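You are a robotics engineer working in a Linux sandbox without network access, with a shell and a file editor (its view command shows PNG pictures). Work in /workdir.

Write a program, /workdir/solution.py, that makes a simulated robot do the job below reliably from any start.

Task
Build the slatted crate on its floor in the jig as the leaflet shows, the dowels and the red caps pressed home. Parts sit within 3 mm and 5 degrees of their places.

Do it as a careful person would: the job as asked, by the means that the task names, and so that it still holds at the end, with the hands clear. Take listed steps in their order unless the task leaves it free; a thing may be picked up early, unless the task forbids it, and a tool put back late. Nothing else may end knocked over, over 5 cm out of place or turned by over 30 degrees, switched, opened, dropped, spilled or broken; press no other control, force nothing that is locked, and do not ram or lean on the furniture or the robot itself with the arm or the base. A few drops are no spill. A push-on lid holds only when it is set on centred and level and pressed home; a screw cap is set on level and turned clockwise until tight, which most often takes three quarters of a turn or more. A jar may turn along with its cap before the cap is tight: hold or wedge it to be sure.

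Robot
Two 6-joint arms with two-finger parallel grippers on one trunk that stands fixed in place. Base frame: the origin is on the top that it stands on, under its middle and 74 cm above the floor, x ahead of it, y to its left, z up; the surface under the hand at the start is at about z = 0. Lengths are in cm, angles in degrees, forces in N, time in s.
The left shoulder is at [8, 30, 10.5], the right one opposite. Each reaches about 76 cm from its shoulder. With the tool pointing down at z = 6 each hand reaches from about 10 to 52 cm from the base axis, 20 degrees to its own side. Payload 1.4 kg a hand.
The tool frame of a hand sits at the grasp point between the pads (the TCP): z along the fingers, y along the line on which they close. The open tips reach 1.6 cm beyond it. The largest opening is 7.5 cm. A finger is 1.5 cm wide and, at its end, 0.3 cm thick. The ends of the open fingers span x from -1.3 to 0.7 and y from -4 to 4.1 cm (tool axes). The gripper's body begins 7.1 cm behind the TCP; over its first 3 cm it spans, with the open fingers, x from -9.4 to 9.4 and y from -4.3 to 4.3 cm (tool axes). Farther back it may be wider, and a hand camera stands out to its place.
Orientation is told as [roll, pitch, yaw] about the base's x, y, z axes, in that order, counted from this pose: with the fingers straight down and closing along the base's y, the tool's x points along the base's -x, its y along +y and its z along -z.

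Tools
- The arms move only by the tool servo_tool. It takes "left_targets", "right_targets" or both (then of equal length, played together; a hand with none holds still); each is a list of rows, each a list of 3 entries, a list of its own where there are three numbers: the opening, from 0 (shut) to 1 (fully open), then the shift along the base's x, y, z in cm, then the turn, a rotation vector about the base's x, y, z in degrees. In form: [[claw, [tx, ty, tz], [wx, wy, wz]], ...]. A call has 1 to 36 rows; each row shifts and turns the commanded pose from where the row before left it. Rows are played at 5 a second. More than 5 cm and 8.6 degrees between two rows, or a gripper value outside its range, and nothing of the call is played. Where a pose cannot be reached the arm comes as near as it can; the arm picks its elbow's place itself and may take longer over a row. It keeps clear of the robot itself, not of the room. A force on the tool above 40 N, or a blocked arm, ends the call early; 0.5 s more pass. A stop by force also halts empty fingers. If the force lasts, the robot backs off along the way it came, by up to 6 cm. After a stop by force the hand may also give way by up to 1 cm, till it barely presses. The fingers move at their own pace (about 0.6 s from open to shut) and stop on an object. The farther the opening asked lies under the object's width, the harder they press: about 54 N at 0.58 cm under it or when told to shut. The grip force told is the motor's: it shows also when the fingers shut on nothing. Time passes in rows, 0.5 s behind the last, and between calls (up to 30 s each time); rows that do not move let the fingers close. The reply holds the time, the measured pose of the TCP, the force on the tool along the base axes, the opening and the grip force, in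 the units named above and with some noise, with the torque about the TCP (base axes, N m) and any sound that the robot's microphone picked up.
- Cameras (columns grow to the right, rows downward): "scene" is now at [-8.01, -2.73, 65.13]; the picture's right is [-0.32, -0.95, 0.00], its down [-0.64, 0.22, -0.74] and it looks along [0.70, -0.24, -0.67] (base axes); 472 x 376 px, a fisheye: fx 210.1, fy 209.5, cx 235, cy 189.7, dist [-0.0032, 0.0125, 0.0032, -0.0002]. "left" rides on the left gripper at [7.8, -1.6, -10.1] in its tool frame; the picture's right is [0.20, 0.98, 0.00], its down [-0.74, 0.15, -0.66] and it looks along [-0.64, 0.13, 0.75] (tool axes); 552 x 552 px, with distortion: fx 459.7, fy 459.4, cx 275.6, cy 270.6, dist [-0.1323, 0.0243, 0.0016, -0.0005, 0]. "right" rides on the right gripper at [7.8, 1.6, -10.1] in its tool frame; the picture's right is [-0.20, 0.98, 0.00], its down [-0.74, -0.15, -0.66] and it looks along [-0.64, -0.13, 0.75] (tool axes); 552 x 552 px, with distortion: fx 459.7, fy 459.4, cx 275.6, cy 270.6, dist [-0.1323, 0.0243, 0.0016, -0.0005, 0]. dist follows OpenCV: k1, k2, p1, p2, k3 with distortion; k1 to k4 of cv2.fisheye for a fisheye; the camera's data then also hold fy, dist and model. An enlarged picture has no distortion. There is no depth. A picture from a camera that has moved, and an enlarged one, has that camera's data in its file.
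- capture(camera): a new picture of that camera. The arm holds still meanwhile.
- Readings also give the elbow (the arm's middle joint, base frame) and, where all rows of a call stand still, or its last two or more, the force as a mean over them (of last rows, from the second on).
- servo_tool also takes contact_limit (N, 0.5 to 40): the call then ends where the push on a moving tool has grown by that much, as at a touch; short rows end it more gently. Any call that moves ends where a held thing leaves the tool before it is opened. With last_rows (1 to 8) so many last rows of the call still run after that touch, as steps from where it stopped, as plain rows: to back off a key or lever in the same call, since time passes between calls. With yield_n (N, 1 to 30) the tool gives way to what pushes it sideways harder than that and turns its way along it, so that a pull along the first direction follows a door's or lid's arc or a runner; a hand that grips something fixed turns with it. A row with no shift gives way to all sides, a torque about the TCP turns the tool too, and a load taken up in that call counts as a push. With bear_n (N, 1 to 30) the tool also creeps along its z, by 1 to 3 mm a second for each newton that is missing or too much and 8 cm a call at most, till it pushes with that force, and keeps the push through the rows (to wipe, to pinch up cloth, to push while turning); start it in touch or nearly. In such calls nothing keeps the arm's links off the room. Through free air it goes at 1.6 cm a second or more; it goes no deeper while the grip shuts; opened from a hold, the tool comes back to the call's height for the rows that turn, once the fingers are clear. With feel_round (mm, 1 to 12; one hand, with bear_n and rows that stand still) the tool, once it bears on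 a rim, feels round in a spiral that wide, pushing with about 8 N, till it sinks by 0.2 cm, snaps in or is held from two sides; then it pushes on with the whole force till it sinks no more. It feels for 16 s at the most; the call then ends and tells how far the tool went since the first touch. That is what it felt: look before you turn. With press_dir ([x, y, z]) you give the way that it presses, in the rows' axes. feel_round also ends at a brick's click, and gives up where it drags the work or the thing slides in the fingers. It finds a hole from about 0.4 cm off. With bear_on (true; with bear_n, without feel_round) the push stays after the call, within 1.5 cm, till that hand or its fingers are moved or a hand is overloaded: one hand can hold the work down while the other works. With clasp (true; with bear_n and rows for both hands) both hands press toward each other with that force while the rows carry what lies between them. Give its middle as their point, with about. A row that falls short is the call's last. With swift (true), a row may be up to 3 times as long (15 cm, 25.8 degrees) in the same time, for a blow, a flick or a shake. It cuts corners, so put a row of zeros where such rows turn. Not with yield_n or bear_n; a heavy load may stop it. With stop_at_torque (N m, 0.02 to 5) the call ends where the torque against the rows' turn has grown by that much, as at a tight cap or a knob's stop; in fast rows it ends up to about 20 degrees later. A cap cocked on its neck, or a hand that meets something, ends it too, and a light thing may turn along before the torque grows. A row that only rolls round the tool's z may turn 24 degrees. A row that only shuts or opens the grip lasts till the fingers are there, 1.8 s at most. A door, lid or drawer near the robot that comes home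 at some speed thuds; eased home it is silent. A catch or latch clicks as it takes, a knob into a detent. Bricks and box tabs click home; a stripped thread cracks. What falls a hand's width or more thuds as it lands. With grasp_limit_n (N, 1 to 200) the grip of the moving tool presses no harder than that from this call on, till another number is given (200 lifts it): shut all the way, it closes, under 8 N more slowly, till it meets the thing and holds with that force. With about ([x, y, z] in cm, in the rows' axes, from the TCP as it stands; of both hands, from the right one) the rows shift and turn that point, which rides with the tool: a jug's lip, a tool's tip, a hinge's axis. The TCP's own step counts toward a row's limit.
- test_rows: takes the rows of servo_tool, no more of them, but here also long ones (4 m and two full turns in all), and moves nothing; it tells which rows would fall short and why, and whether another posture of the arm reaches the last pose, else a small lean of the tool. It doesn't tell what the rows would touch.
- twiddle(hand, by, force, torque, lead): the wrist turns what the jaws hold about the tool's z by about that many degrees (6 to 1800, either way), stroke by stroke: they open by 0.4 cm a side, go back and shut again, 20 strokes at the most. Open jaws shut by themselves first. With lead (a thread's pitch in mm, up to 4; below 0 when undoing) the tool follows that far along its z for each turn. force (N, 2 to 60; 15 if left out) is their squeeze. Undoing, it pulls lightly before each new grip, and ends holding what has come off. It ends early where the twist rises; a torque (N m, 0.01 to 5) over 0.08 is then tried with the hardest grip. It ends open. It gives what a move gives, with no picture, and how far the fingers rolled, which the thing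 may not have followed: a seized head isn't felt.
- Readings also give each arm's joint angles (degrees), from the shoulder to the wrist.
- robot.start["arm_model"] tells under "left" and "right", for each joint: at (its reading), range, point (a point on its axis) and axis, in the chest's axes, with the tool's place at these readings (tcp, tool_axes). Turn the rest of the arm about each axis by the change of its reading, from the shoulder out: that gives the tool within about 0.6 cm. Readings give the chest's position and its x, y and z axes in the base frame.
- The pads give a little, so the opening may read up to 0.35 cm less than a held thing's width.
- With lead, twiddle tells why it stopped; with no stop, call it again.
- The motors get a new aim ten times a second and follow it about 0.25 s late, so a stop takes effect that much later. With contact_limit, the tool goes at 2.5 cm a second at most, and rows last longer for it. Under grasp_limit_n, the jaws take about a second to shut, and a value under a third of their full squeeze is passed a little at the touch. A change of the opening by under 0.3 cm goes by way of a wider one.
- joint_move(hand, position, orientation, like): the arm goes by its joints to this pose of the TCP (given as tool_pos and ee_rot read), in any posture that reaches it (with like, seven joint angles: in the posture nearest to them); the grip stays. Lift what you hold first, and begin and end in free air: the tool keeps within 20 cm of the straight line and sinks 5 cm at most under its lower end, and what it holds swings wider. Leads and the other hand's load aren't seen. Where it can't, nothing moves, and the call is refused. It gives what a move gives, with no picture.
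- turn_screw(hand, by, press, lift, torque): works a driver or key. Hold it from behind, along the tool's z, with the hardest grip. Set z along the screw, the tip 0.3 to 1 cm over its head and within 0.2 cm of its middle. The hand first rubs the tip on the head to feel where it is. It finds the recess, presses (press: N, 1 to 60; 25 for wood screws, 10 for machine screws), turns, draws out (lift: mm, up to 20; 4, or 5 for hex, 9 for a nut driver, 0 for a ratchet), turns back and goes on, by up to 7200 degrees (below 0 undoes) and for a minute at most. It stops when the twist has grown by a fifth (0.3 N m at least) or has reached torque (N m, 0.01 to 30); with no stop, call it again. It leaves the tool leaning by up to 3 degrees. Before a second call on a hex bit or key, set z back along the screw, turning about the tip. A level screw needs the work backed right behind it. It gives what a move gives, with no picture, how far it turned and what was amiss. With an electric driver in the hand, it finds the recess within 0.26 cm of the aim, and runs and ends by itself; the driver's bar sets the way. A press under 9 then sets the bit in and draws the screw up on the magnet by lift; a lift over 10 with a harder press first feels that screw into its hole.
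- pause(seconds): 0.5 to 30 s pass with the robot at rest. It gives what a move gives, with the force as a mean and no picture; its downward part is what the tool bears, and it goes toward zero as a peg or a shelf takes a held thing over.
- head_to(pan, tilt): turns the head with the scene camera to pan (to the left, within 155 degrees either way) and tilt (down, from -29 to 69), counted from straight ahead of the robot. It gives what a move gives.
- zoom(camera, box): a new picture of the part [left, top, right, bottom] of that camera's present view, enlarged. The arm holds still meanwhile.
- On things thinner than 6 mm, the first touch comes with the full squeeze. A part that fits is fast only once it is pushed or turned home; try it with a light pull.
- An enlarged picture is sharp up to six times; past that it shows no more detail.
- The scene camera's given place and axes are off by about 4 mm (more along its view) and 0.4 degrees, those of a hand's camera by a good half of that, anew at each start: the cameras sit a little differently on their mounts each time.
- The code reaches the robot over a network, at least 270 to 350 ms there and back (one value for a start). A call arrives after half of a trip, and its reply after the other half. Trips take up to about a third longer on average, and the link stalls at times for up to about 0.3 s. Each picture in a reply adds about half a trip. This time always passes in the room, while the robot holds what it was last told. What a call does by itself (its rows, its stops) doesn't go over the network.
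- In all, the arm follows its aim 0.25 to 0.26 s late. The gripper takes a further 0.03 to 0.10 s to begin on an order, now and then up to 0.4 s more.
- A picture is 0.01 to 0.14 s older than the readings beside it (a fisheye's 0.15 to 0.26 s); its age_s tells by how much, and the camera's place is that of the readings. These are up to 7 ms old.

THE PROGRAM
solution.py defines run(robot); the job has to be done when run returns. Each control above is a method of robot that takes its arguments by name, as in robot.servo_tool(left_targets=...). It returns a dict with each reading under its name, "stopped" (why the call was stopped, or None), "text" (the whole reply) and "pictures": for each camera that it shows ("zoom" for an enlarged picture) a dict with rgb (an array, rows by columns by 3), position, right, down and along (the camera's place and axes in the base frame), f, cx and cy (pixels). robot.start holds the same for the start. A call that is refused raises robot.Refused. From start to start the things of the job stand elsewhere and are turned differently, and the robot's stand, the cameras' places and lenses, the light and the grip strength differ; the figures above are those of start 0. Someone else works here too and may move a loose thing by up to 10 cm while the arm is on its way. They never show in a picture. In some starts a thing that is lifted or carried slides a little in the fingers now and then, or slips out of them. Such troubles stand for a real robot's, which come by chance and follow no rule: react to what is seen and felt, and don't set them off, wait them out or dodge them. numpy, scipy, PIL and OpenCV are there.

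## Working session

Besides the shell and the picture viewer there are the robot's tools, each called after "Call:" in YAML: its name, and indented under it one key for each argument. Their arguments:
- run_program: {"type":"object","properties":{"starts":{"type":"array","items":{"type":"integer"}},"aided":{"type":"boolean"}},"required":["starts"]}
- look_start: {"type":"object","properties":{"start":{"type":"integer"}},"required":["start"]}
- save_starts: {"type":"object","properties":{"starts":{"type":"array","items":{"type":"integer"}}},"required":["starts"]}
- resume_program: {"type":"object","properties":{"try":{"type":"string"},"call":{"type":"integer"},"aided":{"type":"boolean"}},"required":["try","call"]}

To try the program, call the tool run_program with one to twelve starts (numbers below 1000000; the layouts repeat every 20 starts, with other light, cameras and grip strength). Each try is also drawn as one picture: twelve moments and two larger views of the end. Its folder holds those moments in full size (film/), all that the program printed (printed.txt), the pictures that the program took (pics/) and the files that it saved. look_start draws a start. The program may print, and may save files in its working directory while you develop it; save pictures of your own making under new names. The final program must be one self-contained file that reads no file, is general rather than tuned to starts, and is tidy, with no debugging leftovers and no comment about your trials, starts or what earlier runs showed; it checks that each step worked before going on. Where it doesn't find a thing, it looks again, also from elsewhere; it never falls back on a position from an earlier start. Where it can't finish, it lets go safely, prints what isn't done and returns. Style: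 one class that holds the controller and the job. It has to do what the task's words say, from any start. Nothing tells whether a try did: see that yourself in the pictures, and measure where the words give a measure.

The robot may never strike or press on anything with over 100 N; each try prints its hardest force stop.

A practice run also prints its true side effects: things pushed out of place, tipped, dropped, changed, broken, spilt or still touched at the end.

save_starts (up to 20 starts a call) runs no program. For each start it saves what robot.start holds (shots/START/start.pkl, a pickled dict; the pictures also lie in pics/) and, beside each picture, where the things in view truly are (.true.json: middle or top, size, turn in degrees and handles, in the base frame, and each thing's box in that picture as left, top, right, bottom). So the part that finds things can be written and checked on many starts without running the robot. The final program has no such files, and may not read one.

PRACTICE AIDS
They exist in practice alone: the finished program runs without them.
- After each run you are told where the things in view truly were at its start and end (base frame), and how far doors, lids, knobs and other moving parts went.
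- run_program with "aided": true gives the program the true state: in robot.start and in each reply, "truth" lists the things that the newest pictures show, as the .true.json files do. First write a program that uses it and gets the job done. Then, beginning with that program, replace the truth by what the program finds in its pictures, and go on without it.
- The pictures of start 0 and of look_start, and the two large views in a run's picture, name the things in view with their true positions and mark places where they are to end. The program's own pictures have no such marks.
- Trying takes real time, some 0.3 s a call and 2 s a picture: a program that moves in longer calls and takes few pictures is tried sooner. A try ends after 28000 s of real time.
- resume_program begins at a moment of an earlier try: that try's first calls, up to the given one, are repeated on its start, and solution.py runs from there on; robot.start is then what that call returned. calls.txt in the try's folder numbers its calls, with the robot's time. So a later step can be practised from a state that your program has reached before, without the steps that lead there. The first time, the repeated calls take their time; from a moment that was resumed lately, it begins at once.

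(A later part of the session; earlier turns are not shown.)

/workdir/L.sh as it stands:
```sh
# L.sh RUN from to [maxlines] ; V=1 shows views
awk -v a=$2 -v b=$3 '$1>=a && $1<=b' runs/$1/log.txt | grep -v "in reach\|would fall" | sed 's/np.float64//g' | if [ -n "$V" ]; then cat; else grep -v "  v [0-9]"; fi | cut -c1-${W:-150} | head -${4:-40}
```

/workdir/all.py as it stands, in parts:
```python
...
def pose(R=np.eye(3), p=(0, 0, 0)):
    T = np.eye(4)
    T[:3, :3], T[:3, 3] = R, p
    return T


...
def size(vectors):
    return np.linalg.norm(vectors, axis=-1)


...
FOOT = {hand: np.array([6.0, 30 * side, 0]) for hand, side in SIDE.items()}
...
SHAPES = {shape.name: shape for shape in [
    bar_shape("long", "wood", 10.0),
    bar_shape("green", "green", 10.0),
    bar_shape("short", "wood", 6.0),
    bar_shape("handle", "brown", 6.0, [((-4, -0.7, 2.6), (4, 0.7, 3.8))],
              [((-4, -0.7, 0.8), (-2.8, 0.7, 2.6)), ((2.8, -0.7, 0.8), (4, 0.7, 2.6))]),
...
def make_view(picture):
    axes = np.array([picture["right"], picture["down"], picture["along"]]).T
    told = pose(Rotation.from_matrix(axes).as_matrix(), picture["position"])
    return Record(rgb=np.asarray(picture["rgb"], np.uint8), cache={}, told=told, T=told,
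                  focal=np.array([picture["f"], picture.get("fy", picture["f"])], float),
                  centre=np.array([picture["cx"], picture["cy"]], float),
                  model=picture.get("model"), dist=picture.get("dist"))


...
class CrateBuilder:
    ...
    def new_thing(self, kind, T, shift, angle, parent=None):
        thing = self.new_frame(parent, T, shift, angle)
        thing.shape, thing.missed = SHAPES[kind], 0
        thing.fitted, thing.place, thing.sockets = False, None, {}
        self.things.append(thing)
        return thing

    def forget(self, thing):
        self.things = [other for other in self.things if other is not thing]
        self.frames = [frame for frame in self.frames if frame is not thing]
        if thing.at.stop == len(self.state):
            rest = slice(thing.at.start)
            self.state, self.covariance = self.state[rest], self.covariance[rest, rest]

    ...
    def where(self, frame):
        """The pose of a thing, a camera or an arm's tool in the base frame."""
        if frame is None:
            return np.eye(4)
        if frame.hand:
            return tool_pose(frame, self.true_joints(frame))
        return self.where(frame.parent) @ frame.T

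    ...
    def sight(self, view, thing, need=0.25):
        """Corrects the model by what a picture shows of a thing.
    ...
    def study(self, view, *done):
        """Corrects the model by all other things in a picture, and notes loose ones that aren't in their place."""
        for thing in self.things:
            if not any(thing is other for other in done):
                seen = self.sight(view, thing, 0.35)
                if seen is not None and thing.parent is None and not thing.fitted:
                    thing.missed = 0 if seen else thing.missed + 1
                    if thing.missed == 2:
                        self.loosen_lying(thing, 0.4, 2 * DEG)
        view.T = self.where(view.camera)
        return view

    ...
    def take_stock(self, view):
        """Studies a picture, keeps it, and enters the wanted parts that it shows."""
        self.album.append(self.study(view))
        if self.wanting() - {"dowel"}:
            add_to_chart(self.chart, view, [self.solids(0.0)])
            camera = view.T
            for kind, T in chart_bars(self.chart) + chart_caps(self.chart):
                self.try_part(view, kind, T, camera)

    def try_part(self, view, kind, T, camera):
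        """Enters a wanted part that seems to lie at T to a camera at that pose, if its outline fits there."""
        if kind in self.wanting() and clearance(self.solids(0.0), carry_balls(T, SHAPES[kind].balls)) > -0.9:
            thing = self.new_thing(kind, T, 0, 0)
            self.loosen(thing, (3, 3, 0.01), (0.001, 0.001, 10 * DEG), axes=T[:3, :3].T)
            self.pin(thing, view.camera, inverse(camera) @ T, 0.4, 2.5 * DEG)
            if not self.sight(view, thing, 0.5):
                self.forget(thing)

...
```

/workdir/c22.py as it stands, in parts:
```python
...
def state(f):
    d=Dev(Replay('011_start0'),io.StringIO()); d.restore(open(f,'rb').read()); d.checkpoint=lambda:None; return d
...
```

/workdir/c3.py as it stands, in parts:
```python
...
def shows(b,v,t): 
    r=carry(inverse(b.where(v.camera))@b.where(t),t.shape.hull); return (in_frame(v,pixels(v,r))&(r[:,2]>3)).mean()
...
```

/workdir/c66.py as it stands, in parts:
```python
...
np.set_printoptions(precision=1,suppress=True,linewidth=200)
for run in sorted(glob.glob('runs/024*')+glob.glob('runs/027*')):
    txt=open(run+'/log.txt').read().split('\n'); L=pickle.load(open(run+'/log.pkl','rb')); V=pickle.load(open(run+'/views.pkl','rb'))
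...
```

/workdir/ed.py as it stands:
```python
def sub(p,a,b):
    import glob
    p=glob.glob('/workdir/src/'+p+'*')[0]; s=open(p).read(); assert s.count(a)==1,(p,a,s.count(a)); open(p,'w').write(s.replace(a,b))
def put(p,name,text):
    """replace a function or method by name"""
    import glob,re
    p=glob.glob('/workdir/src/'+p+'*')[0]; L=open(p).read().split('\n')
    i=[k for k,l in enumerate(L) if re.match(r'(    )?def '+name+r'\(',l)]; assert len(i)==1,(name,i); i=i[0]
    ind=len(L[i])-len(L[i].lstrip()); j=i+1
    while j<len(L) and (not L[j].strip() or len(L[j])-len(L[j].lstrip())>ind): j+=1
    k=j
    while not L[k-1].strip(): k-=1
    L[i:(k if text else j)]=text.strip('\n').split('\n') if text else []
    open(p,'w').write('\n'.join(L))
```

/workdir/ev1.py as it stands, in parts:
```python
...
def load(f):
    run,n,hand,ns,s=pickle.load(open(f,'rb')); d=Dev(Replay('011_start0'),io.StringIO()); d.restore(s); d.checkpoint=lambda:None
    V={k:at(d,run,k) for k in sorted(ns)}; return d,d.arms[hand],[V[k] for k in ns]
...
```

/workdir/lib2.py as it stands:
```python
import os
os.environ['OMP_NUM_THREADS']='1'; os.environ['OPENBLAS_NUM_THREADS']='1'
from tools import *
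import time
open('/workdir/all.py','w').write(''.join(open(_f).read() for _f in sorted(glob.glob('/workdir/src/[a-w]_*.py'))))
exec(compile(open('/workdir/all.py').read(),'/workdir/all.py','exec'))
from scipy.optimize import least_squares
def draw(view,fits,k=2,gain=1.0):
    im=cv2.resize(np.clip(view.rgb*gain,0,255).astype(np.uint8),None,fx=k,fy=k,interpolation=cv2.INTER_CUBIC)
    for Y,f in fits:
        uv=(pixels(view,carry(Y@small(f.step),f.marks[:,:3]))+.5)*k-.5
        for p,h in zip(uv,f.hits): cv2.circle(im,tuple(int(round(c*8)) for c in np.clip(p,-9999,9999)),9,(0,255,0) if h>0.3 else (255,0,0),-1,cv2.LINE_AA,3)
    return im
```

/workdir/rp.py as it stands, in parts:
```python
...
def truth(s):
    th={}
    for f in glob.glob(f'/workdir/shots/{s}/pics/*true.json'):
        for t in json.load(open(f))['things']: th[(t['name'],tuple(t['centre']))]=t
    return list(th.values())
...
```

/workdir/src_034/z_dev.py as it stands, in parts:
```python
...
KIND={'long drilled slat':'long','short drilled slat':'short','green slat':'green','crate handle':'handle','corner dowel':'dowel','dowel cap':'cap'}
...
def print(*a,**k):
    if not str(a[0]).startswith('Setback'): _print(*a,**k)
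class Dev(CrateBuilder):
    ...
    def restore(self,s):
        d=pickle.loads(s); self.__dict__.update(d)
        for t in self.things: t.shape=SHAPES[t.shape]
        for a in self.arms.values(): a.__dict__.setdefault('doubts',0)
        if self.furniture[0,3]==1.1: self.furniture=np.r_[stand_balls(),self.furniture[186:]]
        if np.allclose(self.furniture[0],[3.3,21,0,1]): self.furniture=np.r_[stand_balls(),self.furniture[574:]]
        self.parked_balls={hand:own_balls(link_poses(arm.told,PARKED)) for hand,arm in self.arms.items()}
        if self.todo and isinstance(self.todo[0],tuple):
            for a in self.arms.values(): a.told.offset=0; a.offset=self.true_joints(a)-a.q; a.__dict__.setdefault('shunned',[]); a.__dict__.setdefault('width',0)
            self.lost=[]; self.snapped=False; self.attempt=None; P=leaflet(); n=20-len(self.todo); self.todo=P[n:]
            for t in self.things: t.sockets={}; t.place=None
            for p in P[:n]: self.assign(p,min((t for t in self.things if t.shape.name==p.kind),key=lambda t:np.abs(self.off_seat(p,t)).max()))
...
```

```bash
cd /workdir; cat c77.py; grep -n "chart_backdrop" -A22 src/d_map.py | head -60; grep -n "def chart_caps" -A22 src/d_map.py; V=1 W=210 sh L.sh 034_start706 0 130 60
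```

```text
from c44 import *
import re
np.set_printoptions(precision=1,suppress=True,linewidth=200)
for run in sorted(glob.glob('runs/034*')+glob.glob('runs/030*')):
    n=[int(l.split()[0]) for l in open(run+'/log.txt') if re.match(r'\d+ (fit|rake) ',l)][0]; d=state(f'{run}/state{n}.pkl')
    S={}
    for l in open(run+'/log.txt'):
        m=re.match(r'(\d+)     v \d+ (\w) (.*)\|',l)
        if m and int(m.group(1))<=n:
            for k,s,x in re.findall(r'(\w\d+):(\d+)\S*?(X?)\d*(?= |$)',m.group(3)): S.setdefault(k,[]).append((m.group(2),int(s),x))
    o=[]
    for k,v in S.items():
        h=[s for c,s,x in v if c!='s' and not x]
        if not h or max(h)<50: o.append(f"{k}{d.where(d.things[int(k[1:])])[:2,3]} "+' '.join(f'{c}{s}{x}' for c,s,x in v))
    print(run[5:],n,' | '.join(o))
205:def chart_backdrop(chart, nearest):
206-    """Balls on what ends the table beyond this x: leaflets that stand leaning back, and the wall behind them."""
207-    other = ~np.isnan(chart.tint[..., 0]) & ~has_colour(chart.tint, "table")
208-    other = cv2.morphologyEx(other.astype(np.uint8), cv2.MORPH_CLOSE, disc(0.6))
209-    first, run = round((nearest - CHART_LOW[0]) / CELL), round(4 / CELL)
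210-    columns = np.pad(other[first:, ::13], ((0, run), (0, 0)), constant_values=1)
211-    ends = first + sliding_window_view(columns, run, axis=0).all(2).argmax(0)
212-    fronts = cell_points(np.c_[ndimage.grey_opening(ends, 5), 13 * np.arange(len(ends))]) + 2 * EX
213-    wall = np.percentile(fronts[:, 0], 85)
214-    slope = lattice((0, 0, 0), (16, 0, 24), 2.0)
215-    slope = slope[slope[:, 0] + slope[:, 2] / 2 < 16] @ [[1, 0, 0], [0, 1, 0], [0.5, 0, 1]]
216-    sheets = (fronts[:, None] + slope).reshape(-1, 3)
217-    return np.r_[balls_at(sheets[sheets[:, 0] < wall - 1], 1.0),
218-                 balls_at(lattice((wall + 2.2, -90, 0), (wall + 2.2, 90, 51), 3.0), 2.5)]
219-
220-
221-# ---------------------------------------------------------------- parts that have fallen
222-
223-def colour_votes(view, colour, points, solids, covered):
224-    """For each point: 1 if it shows this colour where bare table was, -2 if it shows another, else about 0."""
225-    eye, uv = view.T[:3, 3], project(view, points)
226-    shown = in_frame(view, uv)
227-    shown[shown] = ~hidden(np.r_[view.screen, solids], eye, points[shown])
172:def chart_caps(chart):
173-    """The caps, as (kind, pose): red patches of their size with the table round them."""
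174-    found = []
175-    for points in blobs(has_colour(chart.tint, "red"), 1.0):
176-        centre = points.mean(0)
177-        around = has_colour(read_chart(chart.tint, centre + 2.9 * circle(24)), "table").mean()
178-        if 1.8 < len(points) * CELL ** 2 < 12 and size(points - centre).max() < 2.7 and around > 0.3:
179-            found.append(("cap", pose(p=centre)))
180-    return found
181-
182-
183-def chart_rack(chart):
184-    """The likeliest pose of the rack: four rods in a row."""
185-    rods = cv2.GaussianBlur(chart.rods, (0, 0), 2)
186-    peaks = cell_points(np.argwhere((rods == cv2.dilate(rods, disc(1.5))) & (rods > 0.2)))
187-    best, T = 0.0, None
188-    for peak, hole in itertools.product(peaks, RACK_HOLES[:2]):
189-        rows = peak + circle(180)[:, None] * (RACK_HOLES - hole)[:, None]
190-        scores = np.sqrt(read_chart(rods, rows)).sum(1)
191-        k = scores.argmax()
192-        if scores[k] > best:
193-            best, T = scores[k], hinge(2, 2 * k * DEG, rows[k].mean(0))
194-    return T
29     v 29 s f0:78 | 
32     v 32 s f0:83 | 
32     v 9 s  | 
32     v 10 s f0:79 s1:87 s2:80 c4:83 | 
32     v 11 s f0:84 s1:82 | 
32     v 14 s f0:74 | 
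32     v 15 s g13:78 | 
32     v 16 s f0:71 h6:79 c8:85 g13:76 | 
32     v 17 s  | 
32     v 20 s  | 
32     v 21 s  | 
32     v 22 s h6:79 | 
32     v 23 s  | 
40     v 37 s g9:80 l10:85 l11:86 l12:84 g13:79 | 
40     v 38 s g13:79 | 
40     v 39 s h6:81 c8:85 c14:85 | 
40     v 40 s  | 
42     v 42 l f0:79 s1:77 s2:71 h3:73 c4:78 s5:72 s7:84 | 
44     v 44 l s1:75 h6:60 s7:82 c8:53 | 
46     v 46 l f0:73 s1:78 s2:72 h3:70 c4:67 s5:80 h6:68 s7:77 c15:8X44 | 
48     v 48 l g9:71 l10:76 l11:79 l12:79 g13:74 | 
50     v 50 l f0:76 g9:72 l10:75 l11:76 l12:81 | 
52     v 52 l g9:72 l10:78 l11:76 l12:79 g13:75 | 
61     v 58 s c15:54 | 
61     v 59 s  | 
61     v 60 s h6:81 | 
61     v 61 s  | 
63     v 63 r f0:70 s1:82 s2:78 h3:71 c4:75 s5:77 s7:85 g9:72 | 
65     v 65 r f0:68 h6:67 s7:81 c8:74 g9:69 l10:71 c14:79 | 
67     v 67 r f0:66 s1:78 s2:76 h3:76 c4:63 s5:78 h6:71 s7:78 g9:66 l10:80 l11:77 l12:77 g13:70 | 
69     v 69 r  | 
71     v 71 r h3:67 c15:0X16 | 
73     v 73 r c15:41 | 
76     v 76 r f0:59 s1:73 s2:75 h3:70 c4:76 s5:75 s7:68 g9:57 l10:70 l11:66 | 
77     v 77 s s1:78 h3:72 s7:80 d16:57 d17:57 d18:53 d19:50 | d16[0,0,0] d17[0,0,0] d18[0,0,0] d19[0,0,0]
80     v 80 l f0:56 g9:71 l10:73 l12:75 g13:72 | d16[0,0,0] d17[0,0,0] d18[0,0,0] d19[0,0,0]
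81     v 81 l f0:56 g9:71 l10:74 l12:76 g13:73 | d16[0,0,0] d17[0,0,0] d18[0,0,0] d19[0,0,0]
83     v 83 l f0:73 g9:72 l10:81 l11:77 | d16[0,0,0] d17[0,0,0] d18[0,0,0] d19[0,0,0]
85     v 85 l f0:71 s1:81 c4:72 s5:71 h6:66 s7:81 c8:75 c14:73 | d16[0,0,0] d17[0,0,0] d18[0,0,0] d19[0,0,0]
87     v 87 l g9:73 l10:76 l12:78 g13:77 | d16[0,0,0] d17[0,0,0] d18[0,0,0] d19[0,0,0]
87 SETBACK parts are missing: long @ search
89     v 89 l f0:74 h6:70 l10:82 l12:82 g13:66 | d16[0,0,0] d17[0,0,0] d18[0,0,0] d19[0,0,0]
91     v 91 l f0:74 s1:81 s2:77 c4:76 s5:79 s7:78 l11:68 | d16[0,0,0] d17[0,0,0] d18[0,0,0] d19[0,0,0]
93     v 93 l f0:72 s5:72 g9:71 l10:76 l11:74 | d16[0,0,0] d17[0,0,0] d18[0,0,0] d19[0,0,0]
97     v 97 r f0:69 h6:81 c8:81 l10:76 l11:74 l12:78 g13:72 c14:80 | d16[0,0,0] d17[0,0,0] d18[0,0,0] d19[0,0,0]
97 fit [('dowel', [0], -1.6)] === t 222.8 real 254
97 pick left dowel [ 23.8 -21.    0.6] cost 2.2 gap 4.4 at [0.  0.  8.2] pitch/roll [35.1 -0.2] q [70. 39. 64. 42. 87. -4.]
102     v 102 l d17:71 d18:72 | d16[0,0,0] d17[0,0,0] d18[0,0,0] d19[0,0,0]
104     v 104 l  | d16[0,0,0] d17[0,0,0] d18[0,0,0] d19[0,0,0]
112     v 112 s g9:75 l10:81 l11:82 | d17[0,0,0] d18[0,0,0] d19[0,1,-1]
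116     v 116 l d19:70 s5:76 g9:71 l11:77 | d19[-1,0,0]
118     v 117 r f0:67 g9:71 l10:75 l11:83 l12:77 g13:67 l20:72 | d19[-1,0,0]
118     v 118 s f0:75 g9:74 l10:83 l11:78 l12:74 | d19[0,1,0]
118     v load [(0.55), (0.57)]
118 insert left
124   settled [ 2.  -0.   1.8]
125     v 125 l d19:66 s5:78 g9:69 l11:79 | d19[0,0,0]
127     v 126 r f0:66 g9:70 l10:77 l11:84 l12:76 g13:67 l20:72 | d19[0,0,0]
127     v 127 s f0:75 g9:74 l10:84 l11:74 l12:75 | d19[0,0,0]
127     v load [(0.64), (0.57)]
```

```bash
cd /workdir; cat c44.py | head -20; cat c22.py | head -30; cat rp.py | head -50; ls runs/034_start706 | head -20; ls runs | tail -60 | tr '\n' ' '
```

```text
from c22 import *
def at(d,run,n,L={}):
    if run not in L: r=rundir(run); L[run]=({e[0]:e for e in pickle.load(open(r+'/log.pkl','rb'))},{v[0]:v for v in pickle.load(open(r+'/views.pkl','rb'))},picfiles(r))
    log,V,fs=L[run]; d.n=n
    d.reading=next(log[m][3] for m in range(n,-1,-1) if 'left_tool_pos' in log[m][3])
    for a in d.arms.values(): d.read_arm(a)
    _,k,c,F=V[n]; d.truth=log[n][3].get('truth')
    return d.adopt(loadpic(fs[k]),d.head.camera if c=='scene' else d.arms[c].camera)
def loc(run,st,kind,ns):
    d=state(rundir(run)+f'/state{st}.pkl'); d.out=sys.stdout
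    for a in d.arms.values():
        if a.load: d.attach(a.load,None,d.where(a.load),0,0); a.load.missed=LOST; a.load=None
    t=[t for t in d.things if t.missed>=LOST][0]; last=d.where(t); d.forget(t); centre=last[:3,3]*[1,1,0]; views=[]
    cov=KDTree(np.r_[d.unsafe[:,:2],d.clutter[:,:2]])
    for n in ns:
        views.append(CrateBuilder.study(d,at(d,run,n))); t0=time.time(); G=d.guess_poses(kind,centre,18,views,cov)
        d.say('guesses',[(g[0][:3,3],len(g)) for g in G],round(time.time()-t0,1))
        if len(views)>1 and d.enter_best(kind,sum(G,[last]),views): d.say('OK',d.things[-1].T[:3,3],d.things[-1].T[2,:3]*57,[x['centre'] for x in d.truth if KIND.get(x['name'])==kind],round(time.time()-t0,1)); break
if __name__=='__main__':
    loc('018_start205',782,'long',[785,797,807]); loc('018_start218',492,'long',[498,501])
from rp import *
def top(d):
    k=3; im=np.full((90*k,190*k,3),255,np.uint8); px=lambda p:(int((95-p[1])*k),int((75-p[0])*k))
    for p in d.unsafe: cv2.circle(im,px(p),2,(200,200,200),-1)
    for B,c in ((d.obstacles(),(0,120,0)),(d.furniture[d.furniture[:,2]<5],(0,0,0)),(d.clutter,(255,0,0)),(d.clutter[d.clutter[:,2]>5],(0,0,255))):
        for p in B: cv2.circle(im,px(p),1,c,-1)
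    return im
def state(f):
    d=Dev(Replay('011_start0'),io.StringIO()); d.restore(open(f,'rb').read()); d.checkpoint=lambda:None; return d
if __name__=='__main__': sheet([top(state(f)) for f in sys.argv[1:]],cols=4,size=340,labels=sys.argv[1:])
from lib2 import *
import io
exec(compile(open('/workdir/src/z_dev.py').read(),'/workdir/src/z_dev.py','exec'))
class End(BaseException): pass
class Replay:
    class Refused(Exception): pass
    def __init__(s,name):
        s.d=rundir(name); s.L=pickle.load(open(s.d+'/log.pkl','rb')); s.fs=picfiles(s.d); s.k=0; s.p=0; s.stop=1e9
        s.start=dict(s.L[0][3]); s.start['pictures']={c:loadpic(f) for c in ('scene','left','right') for f in glob.glob(s.d+f'/pics/000_{c}.png')}
    def __getattr__(s,control):
        def f(**kw):
            if s.k+1>=len(s.L) or s.k>=s.stop or s.L[s.k+1][1]!=control: raise End(s.k,control)
            s.k+=1; r=dict(s.L[s.k][3]); P={}
            for c,p in r['pictures'].items(): P[c]={**p,'rgb':np.array(Image.open(s.fs[s.p]).convert('RGB'))}; s.p+=1
            r['pictures']=P; return r
        return f
def truth(s):
    th={}
    for f in glob.glob(f'/workdir/shots/{s}/pics/*true.json'):
        for t in json.load(open(f))['things']: th[(t['name'],tuple(t['centre']))]=t
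    return list(th.values())
def replay(name,stop=1e9,keep=True,out=None):
    r=Replay(name); r.stop=stop; d=Dev(r,out or io.StringIO()); d.checkpoint=lambda:None; V=[]; ad=d.adopt
    def adopt(*a):
        v=ad(*a)
        if keep: V.append(v)
        return v
    d.adopt=adopt
    try: d.build()
    except (End,RuntimeError) as e: print('end',repr(e))
    return d,V
def render(chart):
    t=np.nan_to_num(chart.tint,nan=-9); im=np.full(t.shape[:2]+(3,),255,np.uint8)
    for c,col in (('table',(70,90,160)),('paper',(200,200,200)),('brown',(120,60,10)),('wood',(230,200,120)),('green',(0,160,0)),('red',(255,0,0))): im[has_colour(t,c)]=col
    im[t[...,0]==-9]=0
    for h in chart_holes(chart): cv2.circle(im,tuple(int(x) for x in ((h[:2]-CHART_LOW)/CELL)[::-1]),4,(255,0,255),2)
    return im[::-1,::-1]
calls.txt
film
film.png
log.pkl
log.txt
moves.pkl
pics
printed.txt
solution.py
state1044.pkl
state1093.pkl
state1094.pkl
state1095.pkl
state1096.pkl
state1097.pkl
state1098.pkl
state1099.pkl
state1100.pkl
state165.pkl
state235.pkl
022_start309 022_start311 022_start313 022_start314 022_start315 022_start318 022_start319 023_start303 023_start309 023_start314 024_start404 024_start408 024_start414 025_start315 026_start315 027_start500 027_start501 027_start502 027_start503 027_start504 027_start506 027_start507 027_start509 027_start510 027_start512 027_start516 027_start519 028_start501 029_start501 030_start601 030_start603 030_start604 030_start606 030_start608 030_start609 030_start611 030_start612 030_start614 030_start615 030_start618 030_start619 031_start603 032_start603 033_start701 033_start703 033_start708 033_start719 033_start723 034_start701 034_start703 034_start704 034_start706 034_start707 034_start708 034_start709 034_start712 034_start713 034_start714 034_start717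 034_start719 
```

```bash
cd /workdir; cat > c78.py <<'E'
from c44 import *
import re
np.set_printoptions(precision=1,suppress=True,linewidth=200)
best=[];far=0
for run in sorted(glob.glob('runs/034*')+glob.glob('runs/030*')+glob.glob('runs/027*')+glob.glob('runs/033*')):
    n=[int(l.split()[0]) for l in open(run+'/log.txt') if re.match(r'\d+ (fit|rake) ',l)][0]
    log={e[0]:e for e in pickle.load(open(run+'/log.pkl','rb'))}; TR=[t for t in truth(int(run[-3:])%20) if t['name'] in KIND]
    for m in range(n): TR+=[t for t in log[m][3].get('truth') or [] if t['name'] in KIND and not any(size(np.subtract(t['centre'],u['centre']))<1 for u in TR)]
    S={};F=[]
    for m,k,c,fits in pickle.load(open(run+'/views.pkl','rb')):
        if m>n: break
        p=list(log[m][3]['pictures'].values())[0]; T=pose(np.array([p['right'],p['down'],p['along']]).T,p['position'])
        for kind,Y,marks,hits,s,_ in fits:
            if kind in('floor','dowel'): continue
            x=(T@Y)[:3,3]; sup=float(np.mean(hits.astype(float))); C=[(size((x-t['centre'])[:2]),i) for i,t in enumerate(TR) if KIND[t['name']]==kind]
            dist,i=min(C)
            if dist<(2.5 if c=='scene' else 7): 
                if s: S.setdefault(i,[]).append((c[0],sup))
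            elif sup>0.42: F.append(f'{kind}{x[:2]}{c[0]}{sup:.2f}{"" if s else "X"}{len(marks)}')
    b=sorted((round(max(s for c,s in v),2),len(v),KIND[TR[i]['name']]) for i,v in S.items())[:2]
    far=max(far,max(min(size((t['centre']-f)[:2]) for f in FOOT.values()) for t in TR))
    print(run[5:],b,F[:4])
print(far)
E
python c78.py 2>&1 | cut -c1-220
```

```text
027_start500 [(0.75, 6, 'handle'), (0.79, 1, 'short')] []
027_start501 [(0.77, 9, 'green'), (0.79, 6, 'green')] ['long[67.7 31.7]s0.49X26']
027_start502 [(0.73, 4, 'handle'), (0.73, 8, 'long')] []
027_start503 [(0.75, 3, 'handle'), (0.76, 1, 'green')] ['cap[51.6 -3.3]s0.8642', 'cap[51.5 -3.3]s0.8642', 'cap[51.4 -1.6]l0.7244', 'cap[51.  -2.2]l0.6024']
027_start504 [(0.71, 3, 'long'), (0.74, 6, 'handle')] ['cap[27.7  1.9]s0.8442', 'cap[15.2 27.3]s0.8342', 'cap[28.7  2.6]l0.8422', 'cap[27.3  2.7]l0.7325']
027_start506 [(0.81, 14, 'green'), (0.82, 18, 'green')] ['cap[48.2  0.4]s0.8542', 'cap[48.2  0.4]s0.8342', 'cap[48.3  0.4]s0.8712', 'cap[8.6 8.1]s0.8642']
027_start507 [(0.73, 8, 'handle'), (0.74, 5, 'handle')] ['cap[37.2 -1.2]s0.8342', 'cap[37.2 -1.2]s0.7942', 'cap[37.2 -1.2]s0.8242', 'cap[16.7 14.5]s0.8442']
Traceback (most recent call last):
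  File "/workdir/c78.py", line 16, in <module>
    dist,i=min(C)
           ~~~^^^
ValueError: min() iterable argument is empty
```

```bash
cd /workdir; python - <<'E'
s=open('c78.py').read()
a=s.index("TR=[t for t in truth"); b=s.index("    S={}")
s=s[:a]+"d=state(f'{run}/state{n}.pkl'); TR=[dict(name=t.shape.name,centre=d.where(t)[:3,3]) for t in d.things if d.where(t)[0,3]<60]\n"+s[b:]
s=s.replace("KIND[t['name']]","t['name']").replace("KIND[TR[i]['name']]","TR[i]['name']").replace("    print(run[5:],b,F[:4])","    print(run[9:],b[0],F[:4] or '',end='; ')")
open('c78.py','w').write(s)
E
python c78.py 2>&1 | cut -c1-3500
```

```text
start500 (0.75, 6, 'handle') ['short[ 62.  -39.1]s0.83122', 'short[ 62.1 -39.2]s0.8069', 'short[ 59.2 -39.8]l0.7655', 'short[ 62.2 -38. ]r0.75113']; start501 (0.77, 9, 'green') ['long[67.7 31.7]s0.49X26']; start502 (0.73, 8, 'long') ['handle[ 60.2 -28.9]s0.69173', 'handle[ 59.1 -29.9]l0.6385', 'handle[ 58.4 -29. ]r0.7315', 'handle[ 60.5 -28.9]r0.68164']; start503 (0.75, 3, 'handle') ; start504 (0.71, 3, 'long') ; start506 (0.81, 14, 'green') ['short[63.9 -3.7]s0.82114', 'short[63.8 -3.7]s0.8265', 'short[63.6 -5.5]l0.81122', 'short[63.7 -5.1]l0.81122']; start507 (0.73, 8, 'handle') ; start509 (0.76, 5, 'handle') ; start510 (0.79, 6, 'green') ; start512 (0.71, 6, 'handle') ; start516 (0.75, 5, 'green') ['handle[65.1 17.2]s0.74143', 'handle[63.  21.3]l0.7381', 'handle[65.4 19.5]l0.7285', 'handle[65.9 17.3]r0.71172']; start519 (0.76, 10, 'handle') ['short[61.  -6.2]s0.80119', 'short[61.  -6.2]s0.8155', 'short[62.2 -6.5]l0.76114', 'short[62.9 -6. ]l0.7659']; start601 (0.78, 7, 'handle') ; start603 (0.74, 1, 'green') ; start604 (0.75, 6, 'handle') ; start606 (0.77, 1, 'long') ['short[63.9 -4.3]s0.80114', 'short[63.9 -4.3]s0.7861', 'short[63.8 -5.3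]l0.74122', 'short[64.  -5.2]l0.76122']; start608 (0.78, 7, 'handle') ; start609 (0.71, 5, 'handle') ; start611 (0.76, 5, 'handle') ['handle[61.1 -5.2]s0.7190', 'handle[61.  -5.2]s0.5123', 'handle[61.4 -3.5]l0.67171', 'handle[62.6 -2.8]r0.7359']; start612 (0.78, 6, 'handle') ; start614 (0.76, 6, 'handle') ['handle[63.4  2.7]s0.66115', 'handle[63.4  2.7]s0.69166', 'handle[63.1  2.6]l0.63109', 'handle[63.9  2.8]l0.6775']; start615 (0.74, 7, 'handle') ['short[ 60. -35.]s0.85106', 'short[ 60.5 -35. ]s0.8451', 'short[ 61.  -36.1]l0.6847', 'short[ 60.7 -35.5]l0.5947']; start618 (0.75, 2, 'handle') ['short[ 59.6 -22.3]s0.84114', 'short[ 58.1 -22.3]l0.7588', 'short[ 57.4 -22.3]l0.7439', 'short[ 60.8 -21.8]r0.8255']; start619 (0.75, 10, 'handle') ['short[60.8 -6.3]s0.80120', 'short[60.8 -6.3]s0.8152', 'short[62.1 -6.9]l0.80114', 'short[62.9 -5.8]l0.8062']; start701 (0.79, 6, 'green') ; start703 (0.74, 3, 'handle') ; start708 (0.69, 7, 'short') ; start719 (0.75, 7, 'green') ['short[61.3 -5.7]s0.77122', 'short[61.3 -5.7]s0.7958', 'short[61.8 -6.7]l0.77114', 'short[62.7 -5.5]l0.7963']; start723 (0.75, 3, 'handle') ; start701 (0.78, 9, 'green') ; start703 (0.73, 5, 'handle') ; start704 (0.68, 4, 'long') ; start706 (0.76, 8, 'handle') ['short[64.9 -3.8]s0.83114', 'short[64.9 -3.8]s0.8064', 'cap[ 62.2 -65.4]s0.5844', 'short[63.4 -5.3]l0.71122']; start707 (0.77, 10, 'handle') ['long[70.2 45.5]l0.49X20']; start708 (0.69, 7, 'short') ; start709 (0.74, 5, 'handle') ; start712 (0.77, 6, 'handle') ; start713 (0.77, 8, 'green') ; start714 (0.78, 1, 'cap') ['handle[62.7  2.6]s0.64118', 'handle[62.7  2.6]s0.67166', 'handle[62.5  2.4]l0.6688', 'handle[63.4  3. ]l0.7379']; start717 (0.74, 7, 'handle') ; start719 (0.74, 7, 'green') ['short[61.4 -5.7]s0.78122', 'short[61.4 -5.7]s0.8055', 'short[61.8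 -6.7]l0.77114', 'short[62.8 -5.5]l0.7862']; 60.8910215402002
```

```bash
cd /workdir; python vv.py 034_start706 58 73 cols=2 size=450
```

```text
(no output)
```

View /workdir/v/a.png

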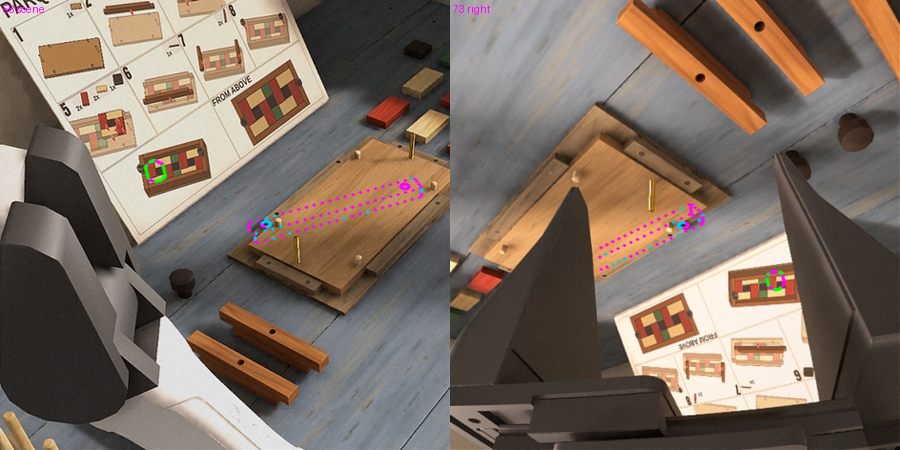

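```bash
cd /workdir; python - <<'E'
from ed import *
sub('k_',"thing.shape, thing.missed = SHAPES[kind], 0\n","thing.shape, thing.sightings, thing.missed = SHAPES[kind], 0, 0\n")
sub('m_',"""                    thing.missed = 0 if seen else thing.missed + 1
""","""                    thing.sightings += bool(seen)
                    thing.missed = 0 if seen else thing.missed + 1
""")
sub('m_','''        """Studies a picture, keeps it, and enters the wanted parts that it shows."""
        self.album.append(self.study(view))
''','''        """Studies a picture, keeps it, and enters the wanted parts that it shows in place of any that it belies."""
        self.album.append(self.study(view))
        for thing in [thing for thing in self.things if thing.missed > thing.sightings]:
            self.forget(thing)
''')
sub('m_',"            if not self.sight(view, thing, 0.5):\n                self.forget(thing)","            if not self.sight(view, thing, 0.57 if len(self.album) < 40 else 0.5):\n                self.forget(thing)")
sub('z_',"        for a in self.arms.values(): a.__dict__.setdefault('doubts',0)\n","        for a in self.arms.values(): a.__dict__.setdefault('doubts',0)\n        for t in self.things: t.__dict__.setdefault('sightings',0)\n")
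E
W=200 sh L.sh 034_start714 700 740 30; ls runs/034_start714/state7*
```

```text
704   home [(0.72), (0.75), (0.73)] [-0.4  0.3 -0.2] [-0.1  0.4 -0.1]
704 fit [('short', [0, 2], 4.8)] === t 1196.9 real 1758
707 pick left short [  4.5 -18.4   0.8] cost 6.2 gap 3.6 at [-5.5  0.1  1.4] pitch/roll [29.9 -6. ] q [  92.   46.   64.   71.   58. -103.]
722    ! ['stopped in row 6 (left hand): the force on the tool passed its limit at 40 N (the readings are from after the stop); the commanded pose is now the measured one']
722 SETBACK the left arm stopped (stopped in row 6 (left hand): the force on the tool passed its limit at 40 N (the readings are from after the stop); the commanded pose is now the measured one) @ fit
723    ! ['stopped in row 8 (left hand): the force on the tool passed its limit at 40 N (the readings are from after the stop); the commanded pose is now the measured one']
723 SETBACK the left arm stopped (stopped in row 8 (left hand): the force on the tool passed its limit at 40 N (the readings are from after the stop); the commanded pose is now the measured one) @ fre
724 fit [('short', [0, 2], 4.8)] === t 1235.2 real 1801
725 set_down left
726    ! ['stopped in row 6 (left hand): the held thing left the tool; the commanded pose is now the measured one']
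726 SETBACK the left arm stopped (stopped in row 6 (left hand): the held thing left the tool; the commanded pose is now the measured one) @ fit deliver fetch set_down carry_to travel go_along follow p
729 fit [('short', [0, 2], 4.8)] === t 1243.6 real 1811
730 locate short [ 12.7 -18.7   9.4]
runs/034_start714/state704.pkl
runs/034_start714/state722.pkl
runs/034_start714/state723.pkl
runs/034_start714/state724.pkl
runs/034_start714/state726.pkl
runs/034_start714/state729.pkl
runs/034_start714/state78.pkl
```

```bash
cd /workdir; grep -n "def stand_balls" -B3 -A42 src/a_*.py; cat > c79.py <<'E'
from c22 import *
np.set_printoptions(precision=1,suppress=True,linewidth=200)
L=pickle.load(open('runs/034_start714/log.pkl','rb'))
for e in L[712:728]:
    r=e[3]
    if e[1]=='servo_tool': print(e[0],len(list(e[2].values())[0]),r['left_tool_pos'],r['left_ee_rot'],r['left_wrist_force'],r['left_ft_torque'],r['left_finger_gap'],r['right_wrist_force'],r.get('heard'))
    else: print(e[0],e[1],e[2] if e[1]!='test_rows' else '',[ (t['centre'],t.get('turn')) for t in r.get('truth') or [] if 'short' in t['name'] and t['centre'][0]<20])
for n in (722,723): print(np.array([x[1]+x[2] for x in L[n][2]['left_targets'][:9]]))
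E
python c79.py; grep "^72[23] SETB" runs/034_start714/log.txt | cut -c190-
```

```text
345-
346-
347-@lru_cache(maxsize=None)
348:def stand_balls():
349-    """Balls that cover the scene camera's mast and the arms' feet, each as the box round its plate and column."""
350-    feet = [box_balls(foot - np.r_[PLATE_HALF, 0], foot + np.r_[PLATE_HALF, FOOT_HEIGHT]) for foot in FOOT.values()]
351-    posts = np.r_[[foot + 6.5 * EZ for foot in FOOT.values()], np.linspace((0, 0, 3), (-13, 0, 60), 20)]
352-    return np.concatenate(feet + [balls_at(circle(20) * 4.3 + EZ, 1.0), balls_at(posts, 3.6)])
353-
712 test_rows  [([4.5, -18.5, 0.8], None)]
713 27 [-1.23, -16.74, 8.63] [8.2, -33.5, 165.4] [-0.1, 8.6, -1.9] [0.0, -0.08, 0.02] 3.6 [2.3, 4.5, -4.3] None
714 capture {'camera': 'left'} [([4.5, -18.5, 0.8], None)]
715 6 [-1.14, -16.62, 6.3] [7.4, -33.7, 166.0] [0.8, -7.1, 0.8] [0.0, -0.03, -0.03] 3.6 [1.9, 3.8, -3.8] None
716 capture {'camera': 'left'} [([4.5, -18.5, 0.8], None)]
717 7 [-1.4, -16.71, 3.67] [7.5, -33.7, 166.1] [-0.6, 1.2, 2.2] [0.01, -0.04, -0.04] 3.6 [0.7, 2.4, -3.1] None
718 2 [-1.45, -16.66, 3.63] [7.5, -33.7, 166.2] [1.6, -6.0, 6.5] [0.13, -0.18, -0.05] 2.31 [-0.1, 2.8, -2.4] None
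719 11 [-0.89, -16.61, 7.24] [6.2, -33.3, 166.8] [-3.6, 10.7, -20.8] [0.35, 0.15, -0.11] 2.31 [1.1, 2.1, -3.1] None
720 capture {'camera': 'left'} [([4.3, -18.5, 2.7], None)]
721 zoom {'camera': 'scene', 'box': [216, 119, 308, 211]} [([4.3, -18.5, 2.7], None)]
722 36 [-0.68, -16.67, 7.31] [5.5, -33.2, 169.3] [-5.7, 0.0, -13.7] [0.31, 0.05, -0.17] 2.35 [-0.1, -1.5, 1.9] None
723 10 [-0.76, -16.64, 7.34] [4.0, -32.9, 168.6] [-3.1, -9.0, 1.0] [-0.02, -0.21, -0.12] 2.31 [1.4, 2.6, -3.2] None
724 10 [-0.57, -16.63, 8.0] [4.3, -32.8, 168.5] [-5.5, -33.7, -18.7] [0.12, 0.09, -0.17] 2.31 [1.2, 2.6, -3.4] None
725 zoom {'camera': 'scene', 'box': [216, 119, 308, 211]} [([4.3, -18.4, 2.8], None)]
726 36 [6.75, -17.92, 11.68] [9.5, -27.6, 177.3] [-1.2, 2.5, 0.4] [-0.05, -0.1, 0.07] 0.0 [2.7, 5.0, -6.3] None
727 2 [6.55, -17.77, 11.49] [9.1, -28.2, 177.2] [0.4, -3.4, 1.5] [0.04, -0.08, 0.04] 0.99 [1.6, 4.9, -4.0] None
[[ 0.7 -0.  -0.6  0.7 -1.8  1.7]
 [ 0.8 -0.   0.7 -0.4 -1.4  1.9]
 [ 1.2 -0.2  1.1 -1.  -2.1  2.9]
 [ 1.5  0.   1.5 -0.9 -2.6  3.9]
 [ 1.5  0.1  1.6 -1.  -2.5  4.3]
 [ 1.5  0.2  1.6 -1.1 -2.3  4.4]
 [ 1.4  0.3  1.6 -1.2 -2.1  4.4]
 [ 1.4  0.4  1.6 -1.3 -2.   4.4]
 [ 1.1  0.4  1.3 -1.2 -1.5  3.8]]
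[[-0.1  0.  -0.   0.   0.1 -0.2]
 [ 0.   0.1  0.3  0.5 -0.   0. ]
 [ 0.   0.   0.4 -0.  -0.   0. ]
 [ 0.2 -0.   0.4 -0.  -0.   0.2]
 [ 0.   0.   0.4 -0.  -0.   0. ]
 [ 0.   0.   0.4 -0.  -0.   0. ]
 [ 0.   0.   0.4 -0.  -0.   0. ]
 [ 0.   0.   0.7 -0.9  0.  -0. ]
 [-0.   0.  -0.  -0.  -0.  -0. ]]
 one) @ fit deliver bring carry_to travel go_along follow play
 one) @ free_hands raise_load follow play
```

```bash
cd /workdir; python vv.py 034_start714 716 720 725 cols=3 size=400; cat c61.py
```

```text
from dry import *
def zoomtop(d,c,R=22,k=10,extra=()):
    im=np.full((2*R*k,2*R*k,3),255,np.uint8); px=lambda p:(int((c[1]+R-p[1])*k),int((c[0]+R-p[0])*k))
    for p in d.unsafe: cv2.circle(im,px(p),3,(190,190,190),-1)
    for B,col in ((d.obstacles(),(0,120,0)),(d.furniture[d.furniture[:,2]<5],(0,0,0)),(d.clutter,(255,0,0))):
        for p in B: cv2.circle(im,px(p),max(1,int(p[3]*k)),col,1)
    for P in extra: cv2.polylines(im,[cv2.convexHull(np.array([px(p) for p in P]))],True,(0,0,255))
    return im
if __name__=='__main__':
  ims=[]
  for k in sys.argv[1:]:
    d=rig(f'v/st_{k}.pkl'); C=[c for c in d.loose('cap') if elbow_room(c.T[:3,3]*[1,1,0])<0]; w=d.plan_rake(); E=[]
    if w:
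        cap,goal,plan=w; tr=d.plan_place(plan.arm,plan.thing.shape,inverse(plan.thing.T)@plan.grasp,goal,d.obstacles(plan.thing),.4)[1]; E=[carry(T,plan.thing.shape.hull) for T in (tr[1],tr[-2])]
    ims.append(zoomtop(d,C[0].T[:3,3]+[4,0,0],extra=E))
  sheet(ims,cols=3,size=440,labels=sys.argv[1:])
```

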